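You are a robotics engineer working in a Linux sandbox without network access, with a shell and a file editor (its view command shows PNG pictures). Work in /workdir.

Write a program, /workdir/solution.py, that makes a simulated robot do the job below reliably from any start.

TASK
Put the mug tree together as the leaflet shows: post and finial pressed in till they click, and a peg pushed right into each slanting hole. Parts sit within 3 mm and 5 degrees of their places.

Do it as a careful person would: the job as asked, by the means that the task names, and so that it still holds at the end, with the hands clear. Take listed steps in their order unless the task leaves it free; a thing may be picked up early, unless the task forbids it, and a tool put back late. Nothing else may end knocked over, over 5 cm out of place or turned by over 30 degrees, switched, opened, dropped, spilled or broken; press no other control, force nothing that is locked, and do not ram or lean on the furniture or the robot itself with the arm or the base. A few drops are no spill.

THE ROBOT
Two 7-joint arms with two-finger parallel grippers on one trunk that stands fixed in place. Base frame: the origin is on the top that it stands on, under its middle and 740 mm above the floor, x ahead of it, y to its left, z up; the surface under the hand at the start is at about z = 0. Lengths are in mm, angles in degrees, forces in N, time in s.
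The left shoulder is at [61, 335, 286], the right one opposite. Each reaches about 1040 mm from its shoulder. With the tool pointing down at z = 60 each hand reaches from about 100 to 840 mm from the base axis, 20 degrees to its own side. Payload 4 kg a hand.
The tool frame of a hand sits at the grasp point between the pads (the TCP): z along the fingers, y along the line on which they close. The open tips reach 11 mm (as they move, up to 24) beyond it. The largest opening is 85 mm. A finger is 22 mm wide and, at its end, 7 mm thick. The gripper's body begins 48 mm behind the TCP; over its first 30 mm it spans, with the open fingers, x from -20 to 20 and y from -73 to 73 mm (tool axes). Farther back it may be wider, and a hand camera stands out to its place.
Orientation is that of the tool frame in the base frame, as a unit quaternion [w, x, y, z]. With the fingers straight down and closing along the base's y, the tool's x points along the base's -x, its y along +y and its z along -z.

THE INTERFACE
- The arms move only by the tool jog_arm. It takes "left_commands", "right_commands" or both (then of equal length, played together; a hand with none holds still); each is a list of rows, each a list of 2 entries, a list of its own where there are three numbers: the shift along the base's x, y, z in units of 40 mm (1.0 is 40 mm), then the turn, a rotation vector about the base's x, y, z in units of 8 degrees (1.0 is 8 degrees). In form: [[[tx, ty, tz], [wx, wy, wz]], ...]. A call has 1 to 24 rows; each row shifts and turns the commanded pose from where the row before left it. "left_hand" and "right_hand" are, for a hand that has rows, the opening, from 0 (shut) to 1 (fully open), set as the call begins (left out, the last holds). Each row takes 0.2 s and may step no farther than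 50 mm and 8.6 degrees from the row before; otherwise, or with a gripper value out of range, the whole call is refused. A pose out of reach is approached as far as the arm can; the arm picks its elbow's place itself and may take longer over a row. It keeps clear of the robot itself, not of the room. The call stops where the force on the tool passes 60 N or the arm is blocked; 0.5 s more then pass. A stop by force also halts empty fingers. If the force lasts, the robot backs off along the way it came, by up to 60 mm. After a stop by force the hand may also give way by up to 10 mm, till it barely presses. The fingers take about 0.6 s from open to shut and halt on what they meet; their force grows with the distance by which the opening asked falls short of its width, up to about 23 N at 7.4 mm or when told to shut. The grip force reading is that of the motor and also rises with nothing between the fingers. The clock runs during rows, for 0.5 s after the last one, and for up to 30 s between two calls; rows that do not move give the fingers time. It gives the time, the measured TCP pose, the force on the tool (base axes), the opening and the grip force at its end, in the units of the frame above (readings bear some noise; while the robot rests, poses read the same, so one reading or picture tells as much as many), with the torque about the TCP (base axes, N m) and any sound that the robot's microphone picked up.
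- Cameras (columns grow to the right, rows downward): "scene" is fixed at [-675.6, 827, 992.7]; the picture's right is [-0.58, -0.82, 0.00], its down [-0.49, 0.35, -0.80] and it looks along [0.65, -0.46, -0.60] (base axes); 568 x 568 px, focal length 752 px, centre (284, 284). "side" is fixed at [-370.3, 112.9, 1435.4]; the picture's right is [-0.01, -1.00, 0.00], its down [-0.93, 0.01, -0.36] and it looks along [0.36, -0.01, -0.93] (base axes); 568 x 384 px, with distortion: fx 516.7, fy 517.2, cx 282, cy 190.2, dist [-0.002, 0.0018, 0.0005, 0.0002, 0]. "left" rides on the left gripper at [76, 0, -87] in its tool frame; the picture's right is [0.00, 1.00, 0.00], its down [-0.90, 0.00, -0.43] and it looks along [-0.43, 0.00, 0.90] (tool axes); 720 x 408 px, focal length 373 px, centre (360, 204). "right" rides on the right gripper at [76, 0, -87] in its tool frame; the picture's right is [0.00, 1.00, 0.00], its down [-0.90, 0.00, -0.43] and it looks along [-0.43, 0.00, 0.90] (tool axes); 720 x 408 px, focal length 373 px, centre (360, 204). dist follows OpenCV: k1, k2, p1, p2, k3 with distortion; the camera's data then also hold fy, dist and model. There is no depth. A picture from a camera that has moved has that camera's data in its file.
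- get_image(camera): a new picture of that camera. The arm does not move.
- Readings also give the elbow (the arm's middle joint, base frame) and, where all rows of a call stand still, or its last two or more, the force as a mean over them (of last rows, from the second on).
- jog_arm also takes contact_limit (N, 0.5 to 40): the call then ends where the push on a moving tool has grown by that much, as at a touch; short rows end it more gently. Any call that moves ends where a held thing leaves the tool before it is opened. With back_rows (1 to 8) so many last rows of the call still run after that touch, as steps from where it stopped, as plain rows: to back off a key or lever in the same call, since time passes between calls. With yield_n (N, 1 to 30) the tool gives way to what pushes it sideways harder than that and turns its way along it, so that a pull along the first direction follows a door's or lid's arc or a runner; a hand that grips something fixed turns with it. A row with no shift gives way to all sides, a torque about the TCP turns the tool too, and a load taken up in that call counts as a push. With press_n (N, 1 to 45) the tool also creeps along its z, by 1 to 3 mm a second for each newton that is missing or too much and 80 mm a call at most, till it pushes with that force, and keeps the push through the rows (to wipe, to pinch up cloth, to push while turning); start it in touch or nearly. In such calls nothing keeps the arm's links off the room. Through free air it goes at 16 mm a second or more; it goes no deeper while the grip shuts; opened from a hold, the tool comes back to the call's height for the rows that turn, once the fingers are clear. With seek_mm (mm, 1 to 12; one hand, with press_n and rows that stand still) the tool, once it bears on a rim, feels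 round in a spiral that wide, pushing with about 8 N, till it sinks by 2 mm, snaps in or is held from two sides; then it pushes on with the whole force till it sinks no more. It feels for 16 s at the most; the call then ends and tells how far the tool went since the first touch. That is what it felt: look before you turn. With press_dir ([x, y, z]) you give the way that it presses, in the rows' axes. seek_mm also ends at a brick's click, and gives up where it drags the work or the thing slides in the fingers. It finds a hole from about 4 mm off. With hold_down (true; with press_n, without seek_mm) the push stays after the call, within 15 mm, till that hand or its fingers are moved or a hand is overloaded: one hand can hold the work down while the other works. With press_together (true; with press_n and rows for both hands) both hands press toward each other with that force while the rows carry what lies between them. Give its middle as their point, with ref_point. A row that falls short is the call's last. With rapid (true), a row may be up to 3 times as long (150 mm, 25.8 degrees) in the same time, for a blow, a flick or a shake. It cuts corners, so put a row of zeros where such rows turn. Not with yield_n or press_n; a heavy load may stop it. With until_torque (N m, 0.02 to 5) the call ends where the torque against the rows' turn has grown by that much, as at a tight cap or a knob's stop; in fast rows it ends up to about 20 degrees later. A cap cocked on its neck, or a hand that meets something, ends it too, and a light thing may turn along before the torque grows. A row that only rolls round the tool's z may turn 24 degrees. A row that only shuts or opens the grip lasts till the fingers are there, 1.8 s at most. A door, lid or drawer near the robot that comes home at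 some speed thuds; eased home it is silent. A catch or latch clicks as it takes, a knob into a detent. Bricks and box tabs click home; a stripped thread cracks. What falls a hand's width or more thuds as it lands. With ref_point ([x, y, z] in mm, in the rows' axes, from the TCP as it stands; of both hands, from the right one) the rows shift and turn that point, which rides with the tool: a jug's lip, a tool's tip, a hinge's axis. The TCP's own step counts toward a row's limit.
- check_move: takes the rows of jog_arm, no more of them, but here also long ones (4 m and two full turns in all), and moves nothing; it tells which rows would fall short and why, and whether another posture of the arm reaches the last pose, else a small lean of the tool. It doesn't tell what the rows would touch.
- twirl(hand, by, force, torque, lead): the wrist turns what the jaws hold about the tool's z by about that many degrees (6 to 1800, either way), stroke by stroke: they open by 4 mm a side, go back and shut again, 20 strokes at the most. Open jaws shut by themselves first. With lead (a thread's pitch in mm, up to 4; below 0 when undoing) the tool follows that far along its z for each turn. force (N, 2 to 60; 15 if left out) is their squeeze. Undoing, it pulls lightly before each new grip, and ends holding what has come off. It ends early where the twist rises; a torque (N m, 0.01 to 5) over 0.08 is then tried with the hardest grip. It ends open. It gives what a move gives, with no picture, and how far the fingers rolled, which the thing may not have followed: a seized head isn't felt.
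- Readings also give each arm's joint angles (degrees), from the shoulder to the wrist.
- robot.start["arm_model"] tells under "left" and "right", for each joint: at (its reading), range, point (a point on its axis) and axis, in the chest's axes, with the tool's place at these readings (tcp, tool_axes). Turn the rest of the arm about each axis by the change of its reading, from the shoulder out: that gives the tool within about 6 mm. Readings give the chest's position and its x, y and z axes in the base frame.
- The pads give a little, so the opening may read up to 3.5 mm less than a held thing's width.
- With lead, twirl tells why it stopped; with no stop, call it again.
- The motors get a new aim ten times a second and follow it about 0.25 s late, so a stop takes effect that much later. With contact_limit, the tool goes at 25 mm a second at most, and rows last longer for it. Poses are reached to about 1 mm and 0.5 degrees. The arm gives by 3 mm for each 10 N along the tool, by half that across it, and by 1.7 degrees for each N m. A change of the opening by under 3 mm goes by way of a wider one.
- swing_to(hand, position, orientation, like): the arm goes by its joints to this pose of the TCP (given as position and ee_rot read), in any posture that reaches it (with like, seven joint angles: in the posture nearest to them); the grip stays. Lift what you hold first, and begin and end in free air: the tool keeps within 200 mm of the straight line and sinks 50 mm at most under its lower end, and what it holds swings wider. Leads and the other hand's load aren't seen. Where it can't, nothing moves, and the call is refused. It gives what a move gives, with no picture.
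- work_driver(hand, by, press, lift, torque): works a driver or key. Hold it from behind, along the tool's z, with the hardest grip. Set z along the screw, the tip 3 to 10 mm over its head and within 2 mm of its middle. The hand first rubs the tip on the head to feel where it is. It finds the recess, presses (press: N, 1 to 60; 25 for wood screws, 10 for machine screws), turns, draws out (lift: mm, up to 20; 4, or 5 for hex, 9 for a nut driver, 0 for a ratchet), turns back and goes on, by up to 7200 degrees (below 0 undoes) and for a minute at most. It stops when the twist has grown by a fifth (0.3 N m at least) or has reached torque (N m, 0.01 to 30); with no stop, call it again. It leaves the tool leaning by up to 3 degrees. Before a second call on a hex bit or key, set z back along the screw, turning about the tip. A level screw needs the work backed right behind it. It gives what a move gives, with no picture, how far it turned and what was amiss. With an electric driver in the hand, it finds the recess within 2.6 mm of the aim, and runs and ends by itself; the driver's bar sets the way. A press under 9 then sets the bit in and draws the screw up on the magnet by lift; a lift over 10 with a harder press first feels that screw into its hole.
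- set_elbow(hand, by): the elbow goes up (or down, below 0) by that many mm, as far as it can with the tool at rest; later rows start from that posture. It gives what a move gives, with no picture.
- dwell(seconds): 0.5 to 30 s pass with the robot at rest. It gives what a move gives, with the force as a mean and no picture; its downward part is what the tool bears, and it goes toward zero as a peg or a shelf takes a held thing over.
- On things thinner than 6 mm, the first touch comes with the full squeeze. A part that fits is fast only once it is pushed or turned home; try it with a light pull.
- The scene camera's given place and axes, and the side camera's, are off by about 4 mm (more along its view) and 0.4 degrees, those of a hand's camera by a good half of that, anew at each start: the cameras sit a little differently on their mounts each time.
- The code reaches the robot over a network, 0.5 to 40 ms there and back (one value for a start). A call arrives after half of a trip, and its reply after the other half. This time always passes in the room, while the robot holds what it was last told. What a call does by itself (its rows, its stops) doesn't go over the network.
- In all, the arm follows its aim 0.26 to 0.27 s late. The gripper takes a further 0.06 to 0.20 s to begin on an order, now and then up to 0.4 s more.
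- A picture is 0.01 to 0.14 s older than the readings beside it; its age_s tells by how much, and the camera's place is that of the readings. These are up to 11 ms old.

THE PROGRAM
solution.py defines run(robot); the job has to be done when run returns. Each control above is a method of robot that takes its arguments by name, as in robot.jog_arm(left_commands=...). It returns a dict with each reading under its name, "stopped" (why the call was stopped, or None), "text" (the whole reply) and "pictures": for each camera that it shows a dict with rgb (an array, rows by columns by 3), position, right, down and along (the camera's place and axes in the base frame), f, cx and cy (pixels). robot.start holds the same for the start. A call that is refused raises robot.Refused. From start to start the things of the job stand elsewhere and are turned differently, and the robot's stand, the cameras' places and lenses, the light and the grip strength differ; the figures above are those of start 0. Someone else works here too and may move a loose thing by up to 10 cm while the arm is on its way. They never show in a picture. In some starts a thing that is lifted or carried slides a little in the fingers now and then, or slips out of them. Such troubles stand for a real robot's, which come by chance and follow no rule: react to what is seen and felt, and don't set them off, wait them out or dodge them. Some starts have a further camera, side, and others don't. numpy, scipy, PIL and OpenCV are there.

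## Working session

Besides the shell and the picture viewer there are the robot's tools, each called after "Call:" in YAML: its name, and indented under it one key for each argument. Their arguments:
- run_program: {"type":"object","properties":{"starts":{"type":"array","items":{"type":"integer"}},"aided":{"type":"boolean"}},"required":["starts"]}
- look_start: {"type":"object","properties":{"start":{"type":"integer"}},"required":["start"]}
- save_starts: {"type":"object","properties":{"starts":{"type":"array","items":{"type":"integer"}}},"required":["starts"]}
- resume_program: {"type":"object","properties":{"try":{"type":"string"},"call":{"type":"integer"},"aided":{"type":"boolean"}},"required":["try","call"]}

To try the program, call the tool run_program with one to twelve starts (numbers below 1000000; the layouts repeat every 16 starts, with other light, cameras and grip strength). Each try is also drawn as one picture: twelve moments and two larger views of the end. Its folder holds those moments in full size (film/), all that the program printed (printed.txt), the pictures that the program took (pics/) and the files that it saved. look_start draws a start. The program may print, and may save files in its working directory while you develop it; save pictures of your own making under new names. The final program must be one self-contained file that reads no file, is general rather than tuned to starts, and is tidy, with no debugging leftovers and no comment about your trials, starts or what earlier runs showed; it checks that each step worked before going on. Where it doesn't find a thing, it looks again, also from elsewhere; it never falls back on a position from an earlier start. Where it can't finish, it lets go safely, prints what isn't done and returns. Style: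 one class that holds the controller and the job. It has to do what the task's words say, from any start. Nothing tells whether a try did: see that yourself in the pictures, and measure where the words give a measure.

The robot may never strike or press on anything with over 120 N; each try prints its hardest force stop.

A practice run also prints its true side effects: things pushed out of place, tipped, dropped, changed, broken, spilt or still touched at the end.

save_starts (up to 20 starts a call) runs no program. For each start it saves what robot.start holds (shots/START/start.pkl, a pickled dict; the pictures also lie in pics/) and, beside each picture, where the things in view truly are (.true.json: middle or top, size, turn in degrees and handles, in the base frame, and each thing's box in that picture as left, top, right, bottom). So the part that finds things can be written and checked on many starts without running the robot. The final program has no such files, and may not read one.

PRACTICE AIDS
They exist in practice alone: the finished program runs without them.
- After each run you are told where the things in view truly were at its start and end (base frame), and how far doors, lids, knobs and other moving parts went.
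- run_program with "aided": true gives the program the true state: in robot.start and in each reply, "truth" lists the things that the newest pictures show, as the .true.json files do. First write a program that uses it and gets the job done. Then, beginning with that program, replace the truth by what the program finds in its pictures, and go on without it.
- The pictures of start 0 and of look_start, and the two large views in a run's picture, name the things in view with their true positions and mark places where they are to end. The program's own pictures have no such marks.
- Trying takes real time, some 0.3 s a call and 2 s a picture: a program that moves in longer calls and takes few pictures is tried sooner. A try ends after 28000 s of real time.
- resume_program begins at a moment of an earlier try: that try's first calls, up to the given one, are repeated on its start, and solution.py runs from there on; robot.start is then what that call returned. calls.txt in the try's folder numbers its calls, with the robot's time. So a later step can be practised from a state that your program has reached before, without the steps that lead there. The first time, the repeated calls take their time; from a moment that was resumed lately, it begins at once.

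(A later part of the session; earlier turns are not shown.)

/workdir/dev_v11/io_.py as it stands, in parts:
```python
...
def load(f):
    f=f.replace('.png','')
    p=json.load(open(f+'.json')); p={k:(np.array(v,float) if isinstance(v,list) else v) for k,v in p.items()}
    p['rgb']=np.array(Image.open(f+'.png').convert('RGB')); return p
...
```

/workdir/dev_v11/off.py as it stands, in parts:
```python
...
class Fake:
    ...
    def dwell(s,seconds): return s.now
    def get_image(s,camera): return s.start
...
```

```bash
cd /workdir && sed -n 1250,1513p solution.py
```

```text
            tips = carry(tools, own[own[:, 2] > -20]).reshape(-1, 4)
            gaps = (cdist(tips[:, :3], balls[:, :3]) - balls[:, 3] - tips[:, 3:]).reshape(count, -1).min(1)
            tools[:, :3, 3] += (gaps[:, None] - run_up) * ways
        pushes = np.hstack([shifts[lane] + run_up * ways, 0 * ways])
        moves = [nudge(share * pushes) @ tools for share in np.linspace(0, 1, 6)]
        tracks = np.stack([backed(tools), *moves, backed(moves[-1])], 1)
        along = ways @ self.loose[name]['frame'][:3, 2]
        penalties = 4 * along ** 2 * (1 - along ** 2) + abs(aside[:, 0]) / 10 + tools[:, 2, 2] - openness[lane] / 6
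        usable = np.flatnonzero((gaps < run_up + 2) & (own[low.argmin(1), 2] > 10))
        for chunk, hand in itertools.product(np.array_split(usable[np.argsort(penalties[usable])], 12), HANDS):
            joints, costs = self.rate(hand, tracks[chunk], own, 1, [name, 'table'])
            if np.isfinite(costs).any():
                self.grip(hand, 0)
                track = tracks[chunk[self.swing_to_best(hand, joints, costs + penalties[chunk], f'push the {name}')]]
                try:
                    self.jog(hand, track[1], step=10, contact_limit=6)
                    return self.lead(hand, track[-2], step=10, contact_limit=6)
                finally:
                    self.release(hand, 0)
        raise RuntimeError(f'the {name} is out of reach')

    def lay_down(self, hand):
        """Lay the held part on an open spot of the table, where either hand can take it afresh."""
        own, part = self.riders(hand), self.held[hand]
        spots = self.tree[:3, 3] + self.random.uniform((-20, -300, 0), (220, 300, 0), (1200, 3))
        pitches = self.random.choice((0, 0, 15), len(spots))
        tools = np.array([pose(spot, bearing(self.random.uniform(0, 360), pitch), way * Z) @ part['grasp']
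                          for spot, pitch, way in zip(spots, pitches, itertools.cycle((1, -1)))])
        tools[:, 2, 3] += 1 - (carry(tools, own) @ (0, 0, 1, -1)).min(1)
        tracks = np.stack([shifted(tools, LIFT * Z), tools, backed(tools)], 1)
        joints, costs = self.rate(hand, tracks, own, 25, ['table'])
        costs += pitches / 15 + tools[:, 2, 2] + abs(spots[:, 1] - self.tree[1, 3]) / 300
        self.lead(hand, tools[self.swing_to_best(hand, joints, costs, 'lay the part down')], step=12, contact_limit=5)
        self.release(hand, part['opening'])

    # ---------------------------------------------------------------- turning the tree

    def effort(self, trees, steps):
        """For poses of the bare tree, how hard the worst of some peg holes is to reach."""
        known, (hold, width, _) = self.balls, PEG['standing'][0]
        tracks = np.vstack([self.insertions(step, hold, tree) for tree in trees for step in steps])
        self.balls = {name: known[name] for name in known.keys() - STEPS} | {'tree': carry(trees[0], TRUNK['balls'])}
        costs = np.min([self.rate_insertions(hand, steps[0], hold, width, tracks)[1] for hand in HANDS], 0)
        self.balls = known
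        return costs.reshape(len(trees), len(steps), -1).min(2).max(1)

    def hard_to_reach(self, step):
        """Whether to turn the tree for a peg; the bar is high once there are pegs in it, which that would shake."""
        if step in self.loose:
            return not any(self.plan_pick(hand, step, step, {}) for hand in HANDS)
        steps, bar = (PEG_STEPS, 1.4) if self.filled() == {'post'} else ([step], 3.5)
        return self.effort([self.tree], steps)[0] > bar

    def best_stand(self):
        """The turn and, if that is not enough, the shift of the tree that bring its holes within easy reach."""
        angles, best = np.arange(-90, 90, 10), (np.inf, 0, 0 * X)
        stands = np.vstack([self.stand_balls(hand) for hand in HANDS])
        for shift in [0 * X] + [40 * bearing(angle) for angle in (0, 60, -60, 120, -120, 180)]:
            tree = shifted(self.tree, shift)
            room = self.room(carry(shifted(tree, 8 * Z), FOOT['balls']), stands, ['tree', 'table', *STEPS])
            if best[0] > 2.3 and (room > 6 or not shift.any()):
                costs = self.effort(spun(tree, angles), PEG_STEPS) + 0.3 * ((angles != 0) | shift.any())
                costs += abs(angles) / 600
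                best = min(best, (costs.min(), angles[costs.argmin()], shift), key=lambda stand: stand[0])
        return best[1:]

    def turn_tree(self):
        """Lift the tree by its neck and set it down at its best stand."""
        angle, shift = self.best_stand()
        if not angle and not shift.any():
            return
        grips = spun(pose(self.tree[:3, 3] + (TOP - 2) * Z, -Z), np.arange(0, 360, 30))
        moves = [shifted(grips @ rigid(turn(Z, -share * angle)), share * shift) for share in np.linspace(0, 1, 4)]
        tracks = np.stack([backed(grips), *moves, backed(moves[-1])], 1)
        rated = {hand: self.rate(hand, tracks, hand_balls(44), 3, ['tree']) for hand in self.free_hands()}
        hand = min(rated, key=lambda hand: rated[hand][1].min())
        self.grip(hand, 44)
        first = grips[self.swing_to_best(hand, *rated[hand], 'turn the tree')]
        self.locate_tree([self.look(hand)])
        self.take(hand, rigid(first[:3, :3], self.tree[:3, 3] + (TOP - 2) * Z), 29, 44, 'neck of the post')
        hold, raised = np.linalg.inv(self.tool(hand)) @ self.tree, shifted(self.aim[hand], 4 * Z)
        try:
            self.jog(hand, raised, shifted(raised @ rigid(turn(Z, -angle)), shift), step=18)
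            self.shift(hand, -5 * Z, step=2)
            self.set_tree(self.tool(hand) @ hold)
        finally:
            self.release(hand, 44)
        self.inspect()

    # ---------------------------------------------------------------- putting in

    @staticmethod
    def rolled(step, place, frames):
        """A place in or before a step's hole at the rolls nearest to those of some poses; a peg has an edge down."""
        x = frames[:, :3, 0] @ place[:3, :3]
        rolls = np.degrees(np.arctan2(x[:, 1], x[:, 0]))
        return spun(place, FACET * ((rolls + 4) // FACET + 0.5) if step in PEG_STEPS else rolls)

    def holding_at(self, hand, step, place):
        """The nearest tool pose that has the held part at such a place."""
        return self.rolled(step, place, self.carried(hand)[None])[0] @ self.held[hand]['grasp']

    def lined_up(self, hand, step, out):
        """The tool pose that has the part so far before its hole; a peg is aimed high, whence it slides down in."""
        return self.holding_at(hand, step, self.hole(step) @ rigid(at=(0.4 * (step in PEG_STEPS), 0, out)))

    def watch_hole(self, hand, step, goals, opening):
        """Set the other camera where it sees from the side how a hand goes through some poses; gives both views."""
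        own, hole, tools = self.look(hand), self.hole(step), np.array([*goals, backed(goals[-1])])
        links = self.link_balls(hand, self.converge(hand, [self.joints(hand)] * len(tools), tools)[0])[1]
        sweep = np.vstack([*links, *carry(tools, hand_balls(opening))])
        return [own, self.watch(self.other(hand), carry(hole, 25 * Z), hole[:3, 2], 190, [own], sweep)]

    def both_views(self, at_once=False):
        if not at_once:
            self.call('dwell', seconds=0.5)
        return [self.view(hand, self.robot.get_image(camera=hand)['pictures'][hand]) for hand in HANDS]

    def offer(self, hand, step):
        """Bring the part just before its hole and line it up by sight."""
        part = self.held[hand]
        self.swing_to_best(hand, *self.rate_insertions(hand, step, part['grasp'], part['width']), f'put in the {step}')
        home = self.lined_up(hand, step, -STEPS[step]['depth'])
        self.measure(hand, self.watch_hole(hand, step, [home], part['opening']), 0.1)
        for _ in range(3):
            self.jog(hand, self.lined_up(hand, step, NEAR), step=10, contact_limit=6)
            self.measure(hand, self.both_views(), 0.1)
            shift, spin = gap(self.tool(hand), self.lined_up(hand, step, NEAR))
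            if np.linalg.norm(shift) < 3 and np.linalg.norm(spin) < 2:
                break
        self.jog(hand, self.lined_up(hand, step, NEAR), step=10)

    def press(self, hand, step, misses):
        """Press the post or the finial down, a little to one side after some misses; tells whether it clicked."""
        if misses > 1:
            self.shift(hand, 0.25 * STEPS[step]['radius'] * bearing(120 * misses))
        self.heard = ''
        for depth in (self.short_of(step, self.carried(hand)) + 2.5, 2, 2):
            if self.shift(hand, -depth * Z, step=3, contact_limit=12) or 'snap' in self.heard:
                break
        self.shift(hand, np.clip(self.now[hand + '_force'][2] / 2 - 1, 0, 8) * Z)
        return 'snap' in self.heard

    def enter(self, hand, step):
        """Slide a peg half-way in; tells whether it went in, rather than push the tree before it."""
        self.jog(hand, self.lined_up(hand, step, -ENTRY), step=4)
        before = self.tree
        try:
            self.measure(hand, self.both_views(at_once=True), 1.0, hasty=True)
        except RuntimeError:
            return False
        tip, pushed = self.tip(hand, step), np.linalg.norm((self.hole(step) - self.hole(step, before))[:3, 3])
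        self.set_tree(pose(self.tree[:3, 3] * (1, 1, 0), Z, self.tree[:3, 0]))
        return np.hypot(*tip[:2]) < 2.5 and tip[2] < 3 - ENTRY and pushed < 4

    def slide(self, hand, step):
        """Slide a peg home and lower it to its angle of rest, without lingering; tells whether it went in."""
        if self.tip(hand, step)[2] > 3 - ENTRY and not self.enter(hand, step):
            return False
        shares = (0.4, 1) if self.short_of(step, self.carried(hand)) > 3 else (1,)
        places = [self.rest(step, share) @ rigid(at=-0.4 * Z) for share in shares]
        self.jog(hand, *(self.holding_at(hand, step, place) for place in places), step=12)
        return True

    def insert(self, hand, step):
        """Put the held part right into its hole and let go, drawing back and aiming anew where it catches."""
        try:
            for misses in range(5):
                if not self.inside(hand, step):
                    self.offer(hand, step)
                if self.slide(hand, step) if step in PEG_STEPS else self.press(hand, step, misses):
                    return self.release(hand, self.held[hand]['opening'])
                self.draw_out(hand, step)
                self.locate_tree(self.both_views())
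            raise RuntimeError(f'the {step} will not go in')
        except RuntimeError:
            if part := self.held.get(hand):
                if np.linalg.norm(self.tip(hand, step)) < 2 * FAR:
                    self.draw_out(hand, step)
                part['chances'] -= 1
                if part['chances'] < 1:
                    self.lay_down(hand)
            raise

    def tip(self, hand, step):
        """Where the held part's tip is, in the frame of a step's hole."""
        return carry(np.linalg.inv(self.hole(step)), self.carried(hand)[:3, 3])

    def inside(self, hand, step):
        tip = self.tip(hand, step)
        return np.hypot(*tip[:2]) < 15 and -30 < tip[2] < 0

    def draw_out(self, hand, step):
        self.shift(hand, max(FAR - self.tip(hand, step)[2], 0) * self.hole(step)[:3, 2], step=3)

    def carry_out(self, step):
        """One step of the leaflet, from picking up its part to seeing how it sits."""
        if step in PEG_STEPS and self.hard_to_reach(step):
            self.turn_tree()
        if step in self.done:
            return
        hand = next(iter(self.held), None) or self.fetch(step)
        self.insert(hand, step)
        self.done.add(step)
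        self.set_tree(self.tree)
        if step in PEG_STEPS:
            views = self.both_views()
            self.locate_tree(views)
            self.judge(step, self.in_hole(views, step), doubt=0.35)
        self.stand_back()
        if step not in PEG_STEPS or step not in self.filled() or self.done >= set(PEG_STEPS):
            self.inspect()

    # ---------------------------------------------------------------- the job

    def stand_back(self):
        """Bring both hands out of the way, keeping hold of a part that is carried."""
        for hand in HANDS:
            if self.opening(hand) < 5:
                self.grip(hand, 20)
        if self.tree is None:
            for hand in HANDS:
                self.shift(hand, max(10, 400 - self.tool(hand)[2, 3]) * Z, step=45)
            before_stands = [self.stand_balls(hand) + (320, 0, 0, 100) for hand in HANDS]
            balls = np.vstack([*map(self.arm_balls, HANDS), *before_stands])
            low, high = (balls[:, :2] - balls[:, 3:]).min(0) - 20, (balls[:, :2] + balls[:, 3:]).max(0) + 20
            self.fence(high[0], low[1], high[1])
            return
        self.park_both()
        for hand in self.free_hands():
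            if self.opening(hand) < 80:
                self.grip(hand, 85)

    def next_step(self, attempts):
        """The first step that is left, or else the first that the part in a hand is good for."""
        left = [step for step in STEPS if step not in self.done and attempts[step] < 6]
        for part in self.held.values():
            left = [step for step in left if STEPS[step]['shape'] is part['shape'] and step not in self.loose]
        return left[0] if left else None

    def assemble(self):
        setbacks, attempts = Counter(), Counter()
        while len(self.done) < len(STEPS) and max(setbacks.values(), default=0) < 10:
            try:
                self.stand_back()
                self.survey()
                while step := self.next_step(attempts):
                    self.carry_out(step)
                    attempts[step] += 1
                break
            except (RuntimeError, ValueError, IndexError, self.robot.Refused) as failure:
                print(f'Looking again, since {failure}.')
                setbacks[len(self.done)] += 1
        for action in [partial(self.lay_down, hand) for hand in self.held] + [self.stand_back]:
            try:
                action()
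            except (RuntimeError, self.robot.Refused) as failure:
                print(f'Could not clear away, since {failure}.')
        missing = [step for step in STEPS if step not in self.done]
        print(f"Not done: {', '.join(missing)}." if missing else 'The mug tree is put together.')


def run(robot):
    MugTree(robot).assemble()
```

```bash
cd /workdir && cmp solution.py final_v13.py && cmp solution.py runs/057_start512336/solution.py && echo same; cat runs/057_start512336/printed.txt; ls runs/057_start512336/pics | wc -l; cat dev/t74.py; awk 'NR>=330' runs/057_start512336/calls.txt | awk '{printf "%s:%s:%s ", $1,$2,substr($4,1,3)} END{print ""}'
```

```text
same
Looking again, since the finial is not where it was.
Looking again, since the finial is not where it was.
Looking again, since no part for the finial was within sight and reach.
Looking again, since the finial is not to be seen in the hand.
Looking again, since the finial has slipped out of the fingers.
The mug tree is put together.
344
import sys,glob,os,json,cv2,numpy as np
d=sys.argv[1]; a,b=int(sys.argv[2]),int(sys.argv[3])
calls=[l.split() for l in open(d+'/calls.txt') if 'get_image' in l]
pics=sorted([p for p in glob.glob(d+'/pics/*.png') if not os.path.basename(p).startswith('000')],key=lambda p:int(os.path.basename(p).split('_')[0]))
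print(len(calls),len(pics)); out=[]
for c,p in zip(calls,pics):
    if a<=int(c[0])<=b:
        im=cv2.resize(cv2.imread(p),(480,272),interpolation=cv2.INTER_AREA); J=json.load(open(p[:-3]+'json'))
        cv2.putText(im,f"{c[0]} {c[1]}s {os.path.basename(p)[:-4]} {np.round(J['position']).astype(int)}",(4,16),0,.5,(0,255,255),1,cv2.LINE_AA); out.append(im)
while len(out)%4: out.append(out[0]*0)
cv2.imwrite('/tmp/m.png',np.vstack([np.hstack(out[k:k+4]) for k in range(0,len(out),4)]))
330:511.8:get 331:511.8:get 332:512.7:jog 333:514.0:jog 334:514.0:get 335:514.1:get 336:515.1:jog 337:516.3:jog 338:517.8:jog 339:518.8:dwe 340:518.8:get 341:518.9:get 342:522.2:swi 343:524.7:swi 344:525.9:jog 345:529.2:swi 346:530.2:dwe 347:530.3:get 348:534.3:swi 349:537.3:swi 350:538.3:dwe 351:538.4:get 352:541.0:swi 353:543.7:swi 354:546.4:swi 355:550.6:swi 356:554.2:swi 357:555.2:dwe 358:555.2:get 359:559.1:swi 360:560.1:dwe 361:560.1:get 362:563.5:swi 363:566.2:jog 364:569.2:swi 365:572.1:swi 366:574.5:swi 367:575.5:dwe 368:575.6:get 369:578.1:swi 370:581.0:swi 371:583.9:swi 372:585.0:jog 373:588.0:swi 374:591.8:swi 375:592.8:dwe 376:592.8:get 377:595.9:swi 378:596.9:dwe 379:596.9:get 380:602.4:swi 381:607.5:swi 382:608.5:dwe 383:608.5:get 384:610.8:swi 385:611.8:dwe 386:611.8:get 387:616.7:swi 388:619.0:swi 389:620.0:dwe 390:620.0:get 391:624.5:swi 392:628.8:swi 393:629.8:dwe 394:629.8:get 395:632.2:swi 396:633.2:dwe 397:633.2:get 398:639.0:swi 399:644.6:swi 400:645.6:dwe 401:645.6:get 402:649.1:swi 403:654.8:swi 404:659.0:swi 405:660.0:dwe 406:660.0:get 407:664.1:swi 408:667.2:swi 409:668.2:dwe 410:668.2:get 411:670.8:swi 412:673.5:swi 413:676.1:swi 414:680.9:swi 415:682.0:dwe 416:682.0:get 417:686.6:swi 418:687.7:swi 419:688.7:dwe 420:688.7:get 421:691.4:swi 422:695.1:jog 423:698.7:swi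 424:702.0:swi 425:704.7:swi 426:705.7:dwe 427:705.7:get 428:708.3:swi 429:711.7:swi 430:715.0:swi 431:716.2:jog 432:719.9:swi 433:720.9:dwe 434:721.0:get 435:724.8:swi 436:725.8:dwe 437:725.8:get 438:728.2:swi 439:729.2:dwe 440:729.3:get 441:731.4:swi 442:732.4:dwe 443:732.4:get 444:735.6:swi 445:738.8:swi 446:741.0:swi 447:742.0:dwe 448:742.0:get 449:743.9:swi 450:744.9:dwe 451:744.9:get 452:749.6:swi 453:754.2:swi 454:755.2:dwe 455:755.2:get 456:757.4:swi 457:758.4:dwe 458:758.4:get 459:760.4:swi 460:766.1:swi 461:767.7:swi 462:768.7:dwe 463:768.7:get 464:772.6:swi 465:775.7:swi 466:776.7:dwe 467:776.7:get 468:779.5:swi 469:782.1:swi 470:784.9:swi 471:790.1:swi 472:794.9:swi 473:795.9:dwe 474:795.9:get 475:800.0:swi 476:801.0:dwe 477:801.0:get 478:804.4:swi 479:811.5:swi 480:812.5:dwe 481:812.5:get 482:817.2:swi 483:821.7:swi 484:822.7:dwe 485:822.7:get 486:825.9:swi 487:826.9:dwe 488:826.9:get 489:832.5:swi 490:838.1:swi 491:839.1:dwe 492:839.1:get 493:842.4:swi 494:846.1:swi 495:847.1:dwe 496:847.1:get 497:852.3:swi 498:857.1:swi 499:858.1:dwe 500:858.1:get 501:862.1:swi 502:865.7:swi 503:866.8:dwe 504:866.8:get 505:868.5:swi 506:869.5:dwe 507:869.6:get 508:872.2:swi 509:877.4:swi 510:878.4:dwe 511:878.4:get 512:882.4:swi 513:885.5:swi 514:886.5:dwe 515:886.5:get 516:889.1:swi 517:891.7:swi 518:894.3:swi 519:898.0:swi 520:899.1:dwe 521:899.1:get 522:901.4:swi 523:905.1:swi 524:908.6:swi 525:909.7:dwe 526:909.7:get 527:911.2:swi 528:914.8:swi 529:918.2:swi 530:921.5:jog 531:927.0:swi 532:932.3:swi 533:934.4:swi 534:935.4:dwe 535:935.4:get 536:936.2:jog 537:938.9:jog 538:940.0:jog 539:941.5:jog 540:942.9:jog 541:943.9:dwe 542:943.9:get 543:945.4:swi 544:948.6:swi 545:951.9:swi 546:953.2:swi 547:954.3:dwe 548:954.3:get 549:960.0:swi 550:961.0:dwe 551:961.0:get 552:963.4:jog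 553:964.5:dwe 554:964.5:get 555:964.5:get 556:967.4:jog 557:971.1:swi 558:974.9:swi 559:977.8:swi 560:978.8:dwe 561:978.8:get 562:983.3:swi 563:987.7:swi 564:988.7:dwe 565:988.7:get 566:992.1:swi 567:995.4:swi 568:996.4:dwe 569:996.4:get 570:1000.7:swi 571:1004.9:swi 572:1005.9:dwe 573:1005.9:get 574:1008.8:swi 575:1014.5:swi 576:1019.2:swi 577:1020.2:dwe 578:1020.2:get 579:1024.5:swi 580:1028.1:swi 581:1030.4:swi 582:1031.4:dwe 583:1031.4:get 584:1033.0:swi 585:1036.3:swi 586:1039.7:swi 587:1045.6:swi 588:1046.6:dwe 589:1046.6:get 590:1052.0:swi 591:1053.0:dwe 592:1053.0:get 593:1056.3:swi 594:1061.8:swi 595:1062.8:dwe 596:1062.8:get 597:1068.5:swi 598:1069.5:dwe 599:1069.5:get 600:1070.8:jog 601:1072.5:swi 602:1077.1:swi 603:1081.9:swi 604:1085.7:jog 605:1086.8:jog 606:1090.4:swi 607:1093.3:swi 608:1096.8:swi 609:1098.2:jog 610:1101.5:swi 611:1104.9:swi 612:1105.9:dwe 613:1105.9:get 614:1110.1:swi 615:1114.1:swi 616:1115.2:dwe 617:1115.2:get 618:1120.3:swi 619:1121.3:dwe 620:1121.3:get 621:1123.6:swi 622:1124.6:dwe 623:1124.6:get 624:1129.7:swi 625:1131.3:swi 626:1132.3:dwe 627:1132.3:get 628:1135.7:swi 629:1136.7:dwe 630:1136.7:get 631:1139.4:swi 632:1140.4:dwe 633:1140.4:get 634:1142.0:swi 635:1143.0:dwe 636:1143.0:get 637:1147.8:swi 638:1151.8:swi 639:1153.3:swi 640:1154.3:dwe 641:1154.3:get 642:1158.3:swi 643:1161.4:swi 644:1162.4:dwe 645:1162.4:get 646:1165.1:swi 647:1167.7:swi 648:1170.4:swi 649:1174.1:swi 650:1175.1:dwe 651:1175.1:get 652:1177.4:swi 653:1181.0:swi 654:1184.6:swi 655:1185.6:dwe 656:1185.6:get 657:1187.3:swi 658:1190.5:swi 659:1193.6:swi 660:1197.5:jog 661:1201.3:swi 662:1205.0:swi 663:1207.5:swi 664:1208.5:dwe 665:1208.5:get 666:1209.3:jog 667:1212.1:jog 668:1213.2:jog 669:1214.7:jog 670:1216.0:jog 671:1217.0:dwe 672:1217.0:get 673:1222.6:swi 674:1228.1:swi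 675:1229.6:swi 676:1230.6:dwe 677:1230.6:get 678:1234.6:swi 679:1238.1:swi 680:1239.1:dwe 681:1239.1:get 682:1241.0:jog 683:1242.0:dwe 684:1242.0:get 685:1242.0:get 686:1242.9:jog 687:1244.9:jog 688:1245.7:jog 689:1247.1:jog 690:1248.6:jog 691:1252.2:swi 692:1254.2:swi 693:1256.0:swi 694:1257.4:jog 695:1260.7:swi 696:1261.7:dwe 697:1261.7:get 698:1266.2:swi 699:1269.1:swi 700:1272.7:swi 701:1273.7:dwe 702:1273.7:get 703:1277.4:swi 704:1280.7:swi 705:1284.3:swi 706:1288.0:swi 707:1289.0:dwe 708:1289.0:get 709:1291.3:swi 710:1295.0:swi 711:1298.5:swi 712:1299.5:dwe 713:1299.5:get 714:1301.1:swi 715:1304.3:swi 716:1307.6:swi 
```

View /workdir/runs/057_start512336/film.png

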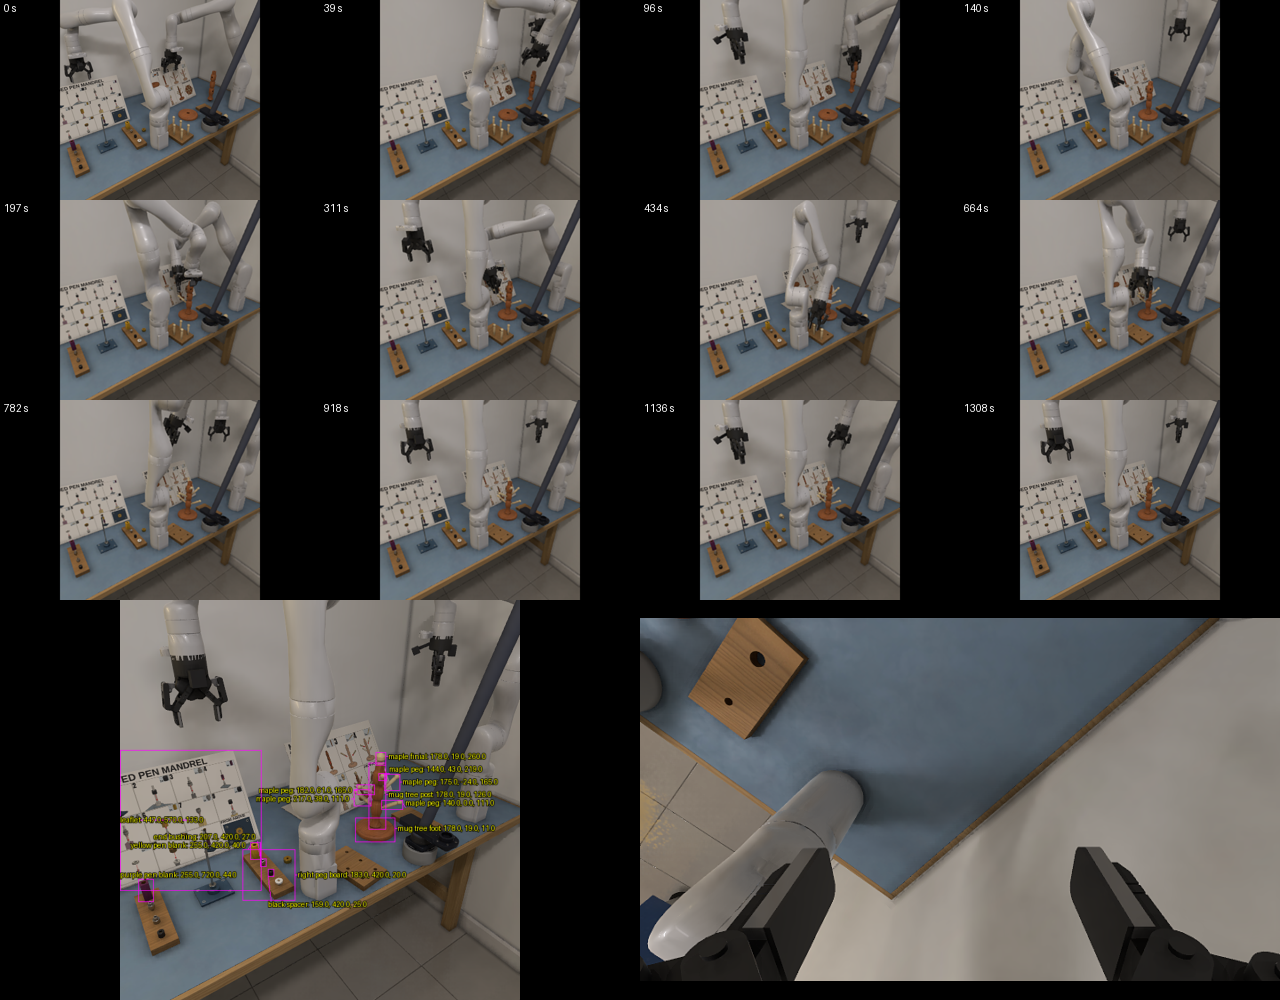

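```bash
cd /workdir && cat > dev/t80.py <<'E'
import sys,glob,os,json,cv2,numpy as np
d=sys.argv[1]; want=set(map(int,sys.argv[2:]))
calls=[l.split() for l in open(d+'/calls.txt') if 'get_image' in l]
pics=sorted([p for p in glob.glob(d+'/pics/*.png') if not os.path.basename(p).startswith('000')],key=lambda p:int(os.path.basename(p).split('_')[0]))
print(len(calls),len(pics)); out=[]
for c,p in zip(calls,pics):
    if int(c[0]) in want:
        im=cv2.resize(cv2.imread(p),(600,340),interpolation=cv2.INTER_AREA); J=json.load(open(p[:-3]+'json'))
        cv2.putText(im,f"{c[0]} {c[1]}s {os.path.basename(p)[:-4]} {np.round(J['position']).astype(int)}",(4,16),0,.5,(0,255,255),1,cv2.LINE_AA); out.append(im)
while len(out)%3: out.append(out[0]*0)
cv2.imwrite('/tmp/m.png',np.vstack([np.hstack(out[k:k+3]) for k in range(0,len(out),3)]))
E
python3 dev/t80.py runs/057_start512336 368 427 535 542 548 551 554 555 561 599 665 672
```

```text
168 168
```

View /tmp/m.png

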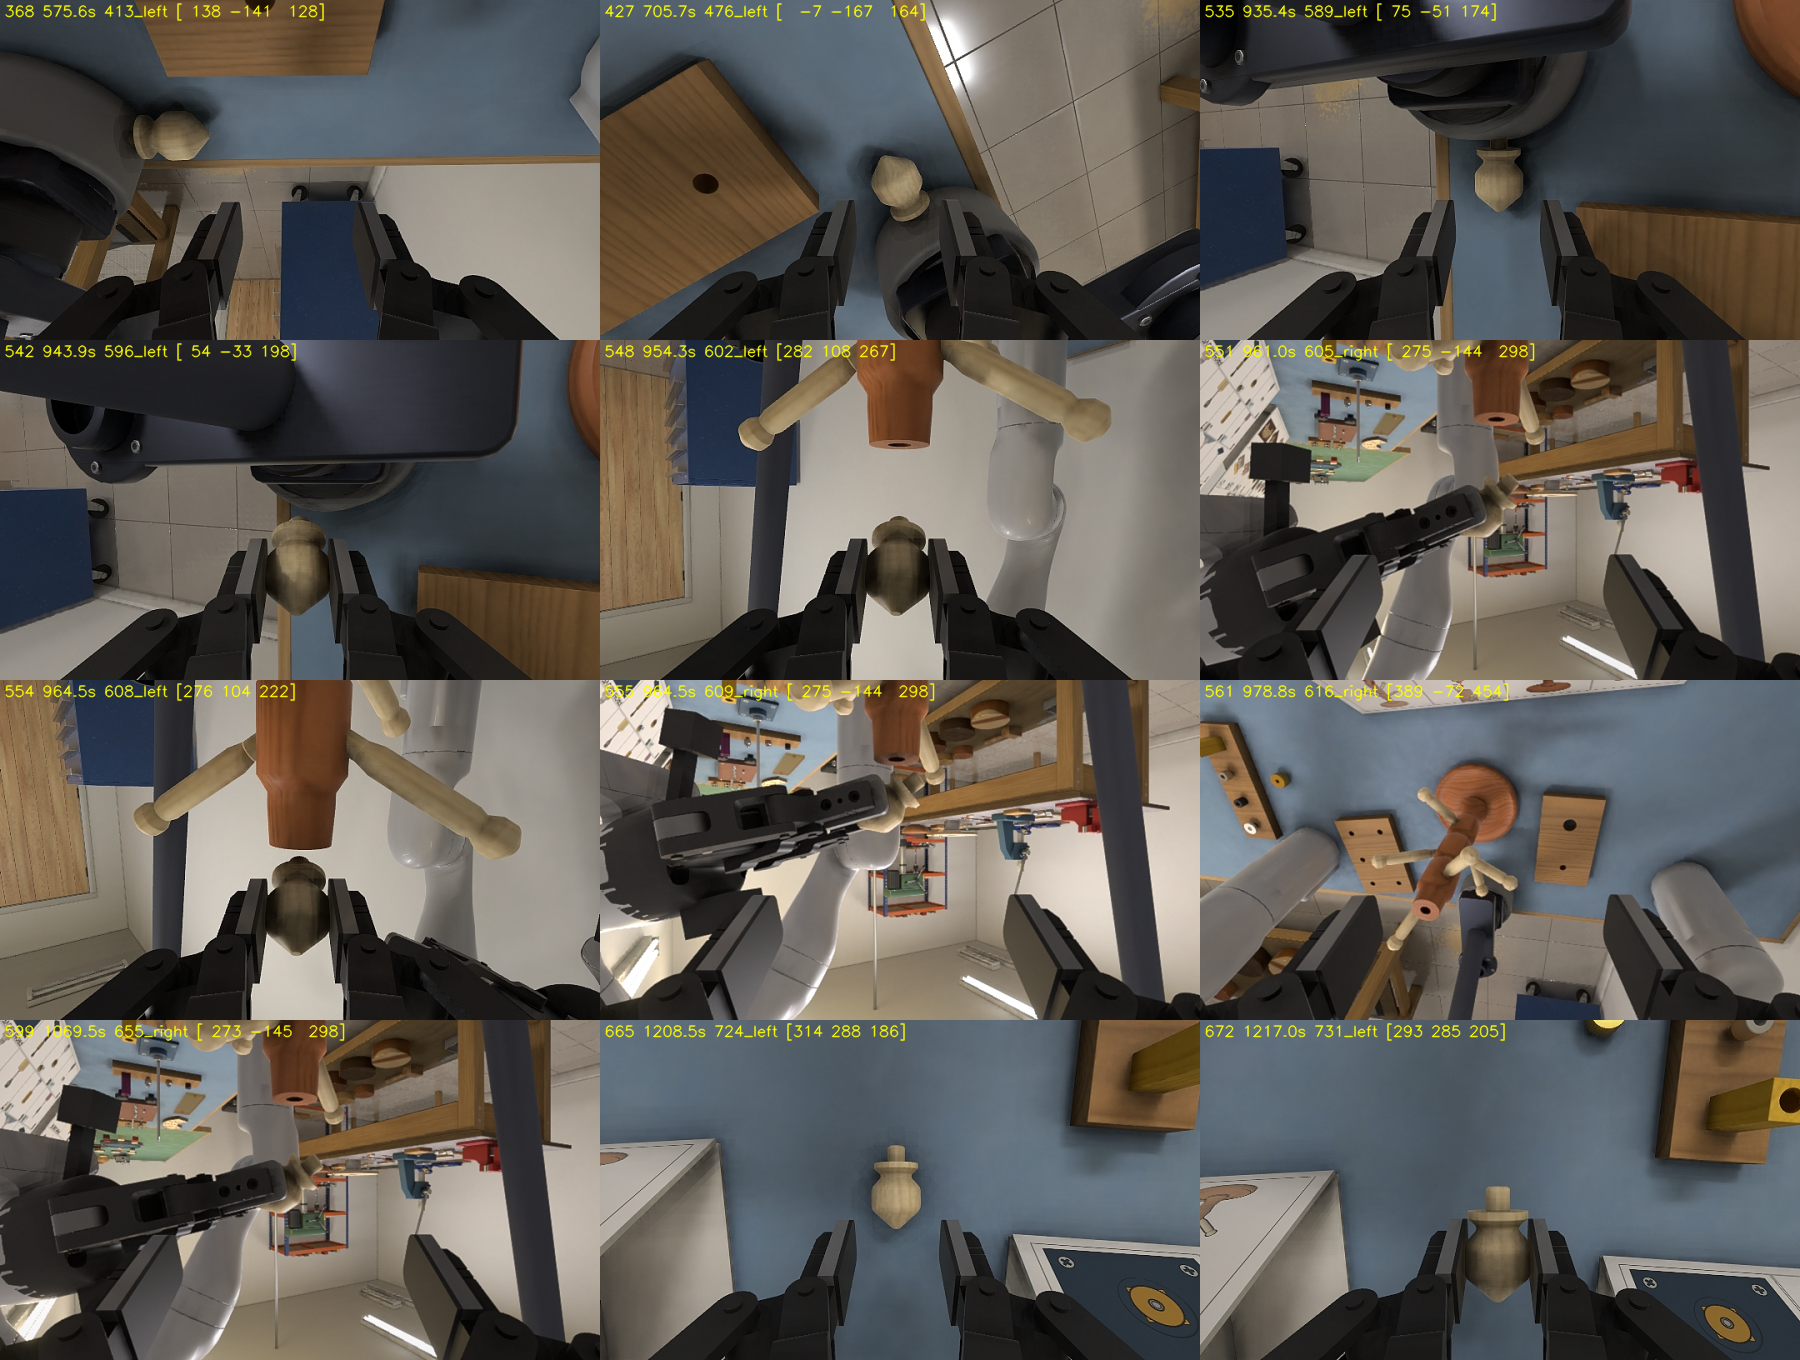

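```bash
cd /workdir && cat > dev/t81.py <<'E'
import sys,glob,os,json,cv2,numpy as np
d=sys.argv[1]; P=np.array(list(map(float,sys.argv[2:5]))); last=int(sys.argv[5])
calls=[l.split() for l in open(d+'/calls.txt') if 'get_image' in l]
pics=sorted([p for p in glob.glob(d+'/pics/*.png') if not os.path.basename(p).startswith('000')],key=lambda p:int(os.path.basename(p).split('_')[0]))
out=[]
for c,p in zip(calls,pics):
    if int(c[0])>last: break
    J=json.load(open(p[:-3]+'json')); R=np.array([J['right'],J['down'],J['along']]); q=R@(P-J['position'])
    if q[2]<30: continue
    u,v=J['cx']+J['f']*q[0]/q[2],J['cy']+J['f']*q[1]/q[2]
    if not(10<u<710 and 10<v<398): continue
    r=int(J['f']*110/q[2]); im=cv2.getRectSubPix(cv2.imread(p),(2*r,2*r),(u,v)); im=cv2.resize(im,(200,200))
    cv2.putText(im,f"{c[0]} {c[1]}s",(4,16),0,.5,(0,255,255),1,cv2.LINE_AA); out.append(im)
out=out[-32:]
while len(out)%8: out.append(out[0]*0)
cv2.imwrite('/tmp/m.png',np.vstack([np.hstack(out[k:k+8]) for k in range(0,len(out),8)]))
E
python3 dev/t81.py runs/057_start512336 0 -130 20 368
```

```text
(no output)
```

View /tmp/m.png

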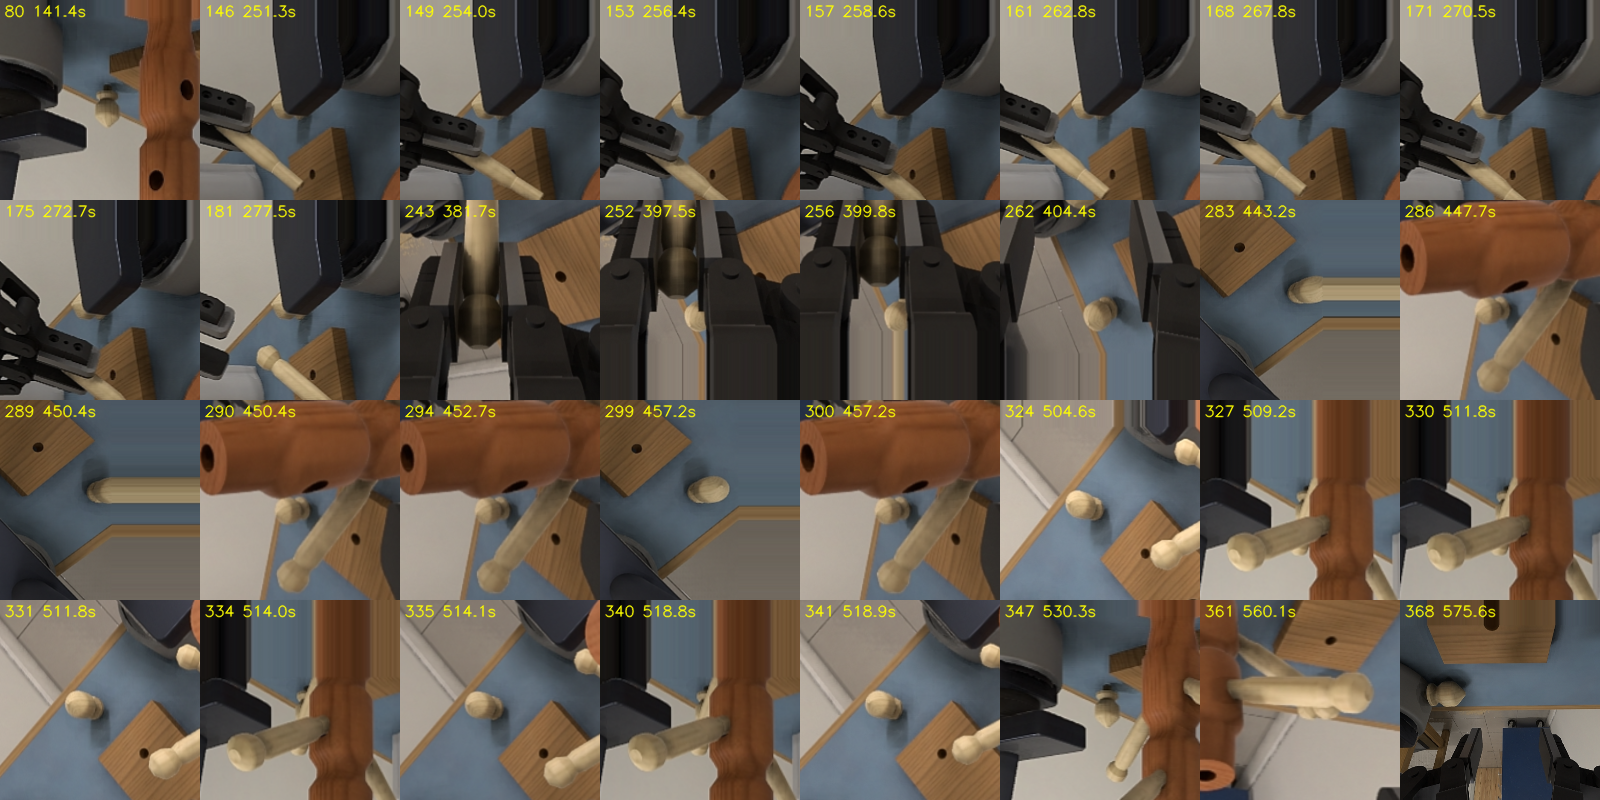

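```bash
cd /workdir && cat > solution.py <<'E'
def run(robot):
    s = robot.start
    print('left', s['left_position'], s['left_ee_rot'], s['left_joint angles'], 'right', s['right_position'])
    for cam in ('left', 'right', 'scene'):
        r = robot.get_image(camera=cam)
        print(cam, [t for t in r.get('truth', []) if 'finial' in str(t)])
E
```

```text
(no output)
```

Call:
resume_program:
  try: "057_start512336"
  call: 365
  aided: true

```text
start 512336: the program ran to its end; ended at 572 s after 3 calls; force stops 0; side effects: none; picture: runs/058_start512336/film.png
truly, at the start (base frame, mm): mug tree foot middle [175.0, 17.0, 11.0], turned 95.0 degrees; maple peg middle [3.0, 221.0, 45.0], turned -81.0 degrees; maple peg middle [11.0, 167.0, 45.0], turned -81.0 degrees; maple peg middle [57.0, 229.0, 45.0], turned -81.0 degrees; maple peg middle [65.0, 176.0, 45.0], turned -81.0 degrees; maple peg middle [111.0, 238.0, 45.0], turned -81.0 degrees; maple peg middle [120.0, 184.0, 45.0], turned -81.0 degrees; mug tree post middle [232.0, -262.0, 120.0], turned 161.0 degrees; maple finial middle [0.0, -144.0, 24.0], turned -46.0 degrees; leaflet middle [427.0, -17.0, 133.0], turned -83.0 degrees; leaflet middle [447.0, 570.0, 133.0], turned -90.0 degrees; purple pen blank middle [255.0, 720.0, 44.0], turned -90.0 degrees; yellow pen blank middle [255.0, 420.0, 40.0], turned -90.0 degrees; post board middle [128.0, -130.0, 9.0], turned -90.0 degrees; end bushing middle [207.0, 420.0, 27.0], turned -90.0 degrees; left peg board middle [183.0, 720.0, 20.0], turned -90.0 degrees
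truly, at the end (base frame, mm): mug tree foot middle [178.0, 18.0, 11.0], turned 95.0 degrees; maple peg middle [214.0, -6.0, 220.0], turned 72.0 degrees; maple peg middle [175.0, -24.0, 165.0], turned -22.0 degrees; maple peg middle [143.0, 43.0, 219.0], turned -84.0 degrees; maple peg middle [182.0, 61.0, 165.0], turned -168.0 degrees; maple peg middle [140.0, 0.0, 111.0], turned -47.0 degrees; maple peg middle [217.0, 37.0, 111.0], turned -156.0 degrees; mug tree post middle [178.0, 18.0, 126.0], turned -154.0 degrees; maple finial middle [0.0, -144.0, 24.0], turned -46.0 degrees; post board middle [128.0, -130.0, 9.0], turned -90.0 degrees; leaflet middle [427.0, -17.0, 133.0], turned -83.0 degrees; dowel board middle [62.0, 202.0, 9.0], turned -81.0 degrees
left [139.5, -139.5, 281.8] [0.008, 0.964, -0.003, -0.265] [64.4, 31.9, 2.8, 75.8, -28.7, 87.7, -56.4] right [320.3, -360.8, 430.2]
left [{'name': 'maple finial', 'centre': [0.0, -144.0, 24.0], 'size': [28.0, 28.0, 47.0], 'yaw': -46.0, 'tilt': 0, 'foot_top_z': [0.0, 47.0]}]
right [{'name': 'maple finial', 'centre': [0.0, -144.0, 24.0], 'size': [28.0, 28.0, 47.0], 'yaw': -46.0, 'tilt': 0, 'foot_top_z': [0.0, 47.0]}]
scene [{'name': 'maple finial', 'centre': [0.0, -144.0, 24.0], 'size': [28.0, 28.0, 47.0], 'yaw': -46.0, 'tilt': 0, 'foot_top_z': [0.0, 47.0]}]
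```

```bash
cd /workdir && cp solution.py dev/probe_finial.py && cp final_v13.py solution.py && cmp solution.py runs/057_start512336/solution.py && echo restored
```

```text
restored
```

```bash
cd /workdir && cat > solution.py <<'E'
def run(robot):
    s = robot.start
    print('left', s['left_position'], s['left_ee_rot'], s['left_joint angles'], s['left_opening'], s['left_force'])
    print(s['text'][:600])
    for k in range(4):
        r = robot.get_image(camera='left')
        print(k, [t for t in r.get('truth', []) if 'finial' in str(t)])
        robot.dwell(seconds=0.5)
E
```

```text
(no output)
```

Call:
resume_program:
  try: "057_start512336"
  call: 366
  aided: true

```text
start 512336: the program ran to its end; ended at 579 s after 8 calls; force stops 0; side effects: none; picture: runs/059_start512336/film.png
truly, at the start (base frame, mm): mug tree foot middle [175.0, 17.0, 11.0], turned 95.0 degrees; maple peg middle [3.0, 221.0, 45.0], turned -81.0 degrees; maple peg middle [11.0, 167.0, 45.0], turned -81.0 degrees; maple peg middle [57.0, 229.0, 45.0], turned -81.0 degrees; maple peg middle [65.0, 176.0, 45.0], turned -81.0 degrees; maple peg middle [111.0, 238.0, 45.0], turned -81.0 degrees; maple peg middle [120.0, 184.0, 45.0], turned -81.0 degrees; mug tree post middle [232.0, -262.0, 120.0], turned 161.0 degrees; maple finial middle [0.0, -144.0, 24.0], turned -46.0 degrees; leaflet middle [427.0, -17.0, 133.0], turned -83.0 degrees; leaflet middle [447.0, 570.0, 133.0], turned -90.0 degrees; purple pen blank middle [255.0, 720.0, 44.0], turned -90.0 degrees; yellow pen blank middle [255.0, 420.0, 40.0], turned -90.0 degrees; post board middle [128.0, -130.0, 9.0], turned -90.0 degrees; end bushing middle [207.0, 420.0, 27.0], turned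 -90.0 degrees; left peg board middle [183.0, 720.0, 20.0], turned -90.0 degrees
truly, at the end (base frame, mm): mug tree foot middle [178.0, 18.0, 11.0], turned 95.0 degrees; maple peg middle [214.0, -6.0, 220.0], turned 72.0 degrees; maple peg middle [175.0, -24.0, 165.0], turned -22.0 degrees; maple peg middle [143.0, 43.0, 219.0], turned -84.0 degrees; maple peg middle [182.0, 61.0, 165.0], turned -168.0 degrees; maple peg middle [140.0, 0.0, 111.0], turned -47.0 degrees; maple peg middle [217.0, 37.0, 111.0], turned -156.0 degrees; mug tree post middle [178.0, 18.0, 126.0], turned -154.0 degrees; maple finial middle [3.0, -69.0, 14.0], turned 2.0 degrees; post board middle [128.0, -130.0, 9.0], turned -90.0 degrees; dowel board middle [62.0, 202.0, 9.0], turned -81.0 degrees; leaflet middle [427.0, -17.0, 133.0], turned -83.0 degrees
left [27.7, -142.0, 92.0] [0.009, 0.964, -0.001, -0.265] [73.9, 42.0, -1.3, 98.0, -36.9, 53.9, -49.0] 48.5 [-0.4, -0.2, -0.1]
time_s: 574.5
left_position: [27.7, -142.0, 92.0]
left_ee_rot: [0.009, 0.964, -0.001, -0.265]
left_force: [-0.4, -0.2, -0.1]
left_wrist_torque: [0.02, 0.03, 0.04]
left_opening: 48.5
left_grasp_force: 0.1
left_joint angles: [73.9, 42.0, -1.3, 98.0, -36.9, 53.9, -49.0]
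left_elbow: [142.3, 59.9, 599.4]
right_position: [320.3, -360.7, 430.2]
right_ee_rot: [0.0, 0.924, -0.383, -0.001]
right_force: [1.5, -0.6, 0.7]
right_wrist_torque: [0.01, -0.01, 0.03]
right_opening: 85.3
right_grasp_force: 0.1
right_joint angles: [-5.2, -6.8, 1.5, 90.3, 0.2, 96.7, -38.2]
right_elbow: [11.3, -328.4, 704.1]
chest p
0 [{'name': 'maple finial', 'centre': [3.0, -82.0, 19.0], 'size': [28.0, 28.0, 47.0], 'yaw': 26.0, 'tilt': 126, 'foot_top_z': [-11.0, 49.0]}]
1 [{'name': 'maple finial', 'centre': [3.0, -69.0, 14.0], 'size': [28.0, 28.0, 47.0], 'yaw': 2.0, 'tilt': 94, 'foot_top_z': [-7.0, 35.0]}]
2 [{'name': 'maple finial', 'centre': [3.0, -69.0, 14.0], 'size': [28.0, 28.0, 47.0], 'yaw': 2.0, 'tilt': 94, 'foot_top_z': [-7.0, 35.0]}]
3 [{'name': 'maple finial', 'centre': [3.0, -69.0, 14.0], 'size': [28.0, 28.0, 47.0], 'yaw': 2.0, 'tilt': 94, 'foot_top_z': [-7.0, 35.0]}]
```

```bash
cd /workdir && cp final_v13.py solution.py && cmp solution.py runs/057_start512336/solution.py && echo restored
```

```text
restored
```

```bash
cd /workdir && for d in runs/056_* runs/057_*; do cmp -s solution.py $d/solution.py && tail -n1 $d/printed.txt; done | sort | uniq -c; grep -l "Looking again" runs/05[67]_*/printed.txt; python3 -c "import solution; print(solution.run)"
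```

```text
     24 The mug tree is put together.
runs/057_start40009/printed.txt
runs/057_start40011/printed.txt
runs/057_start512336/printed.txt
<function run at 0x7f4412efcfe0>
```

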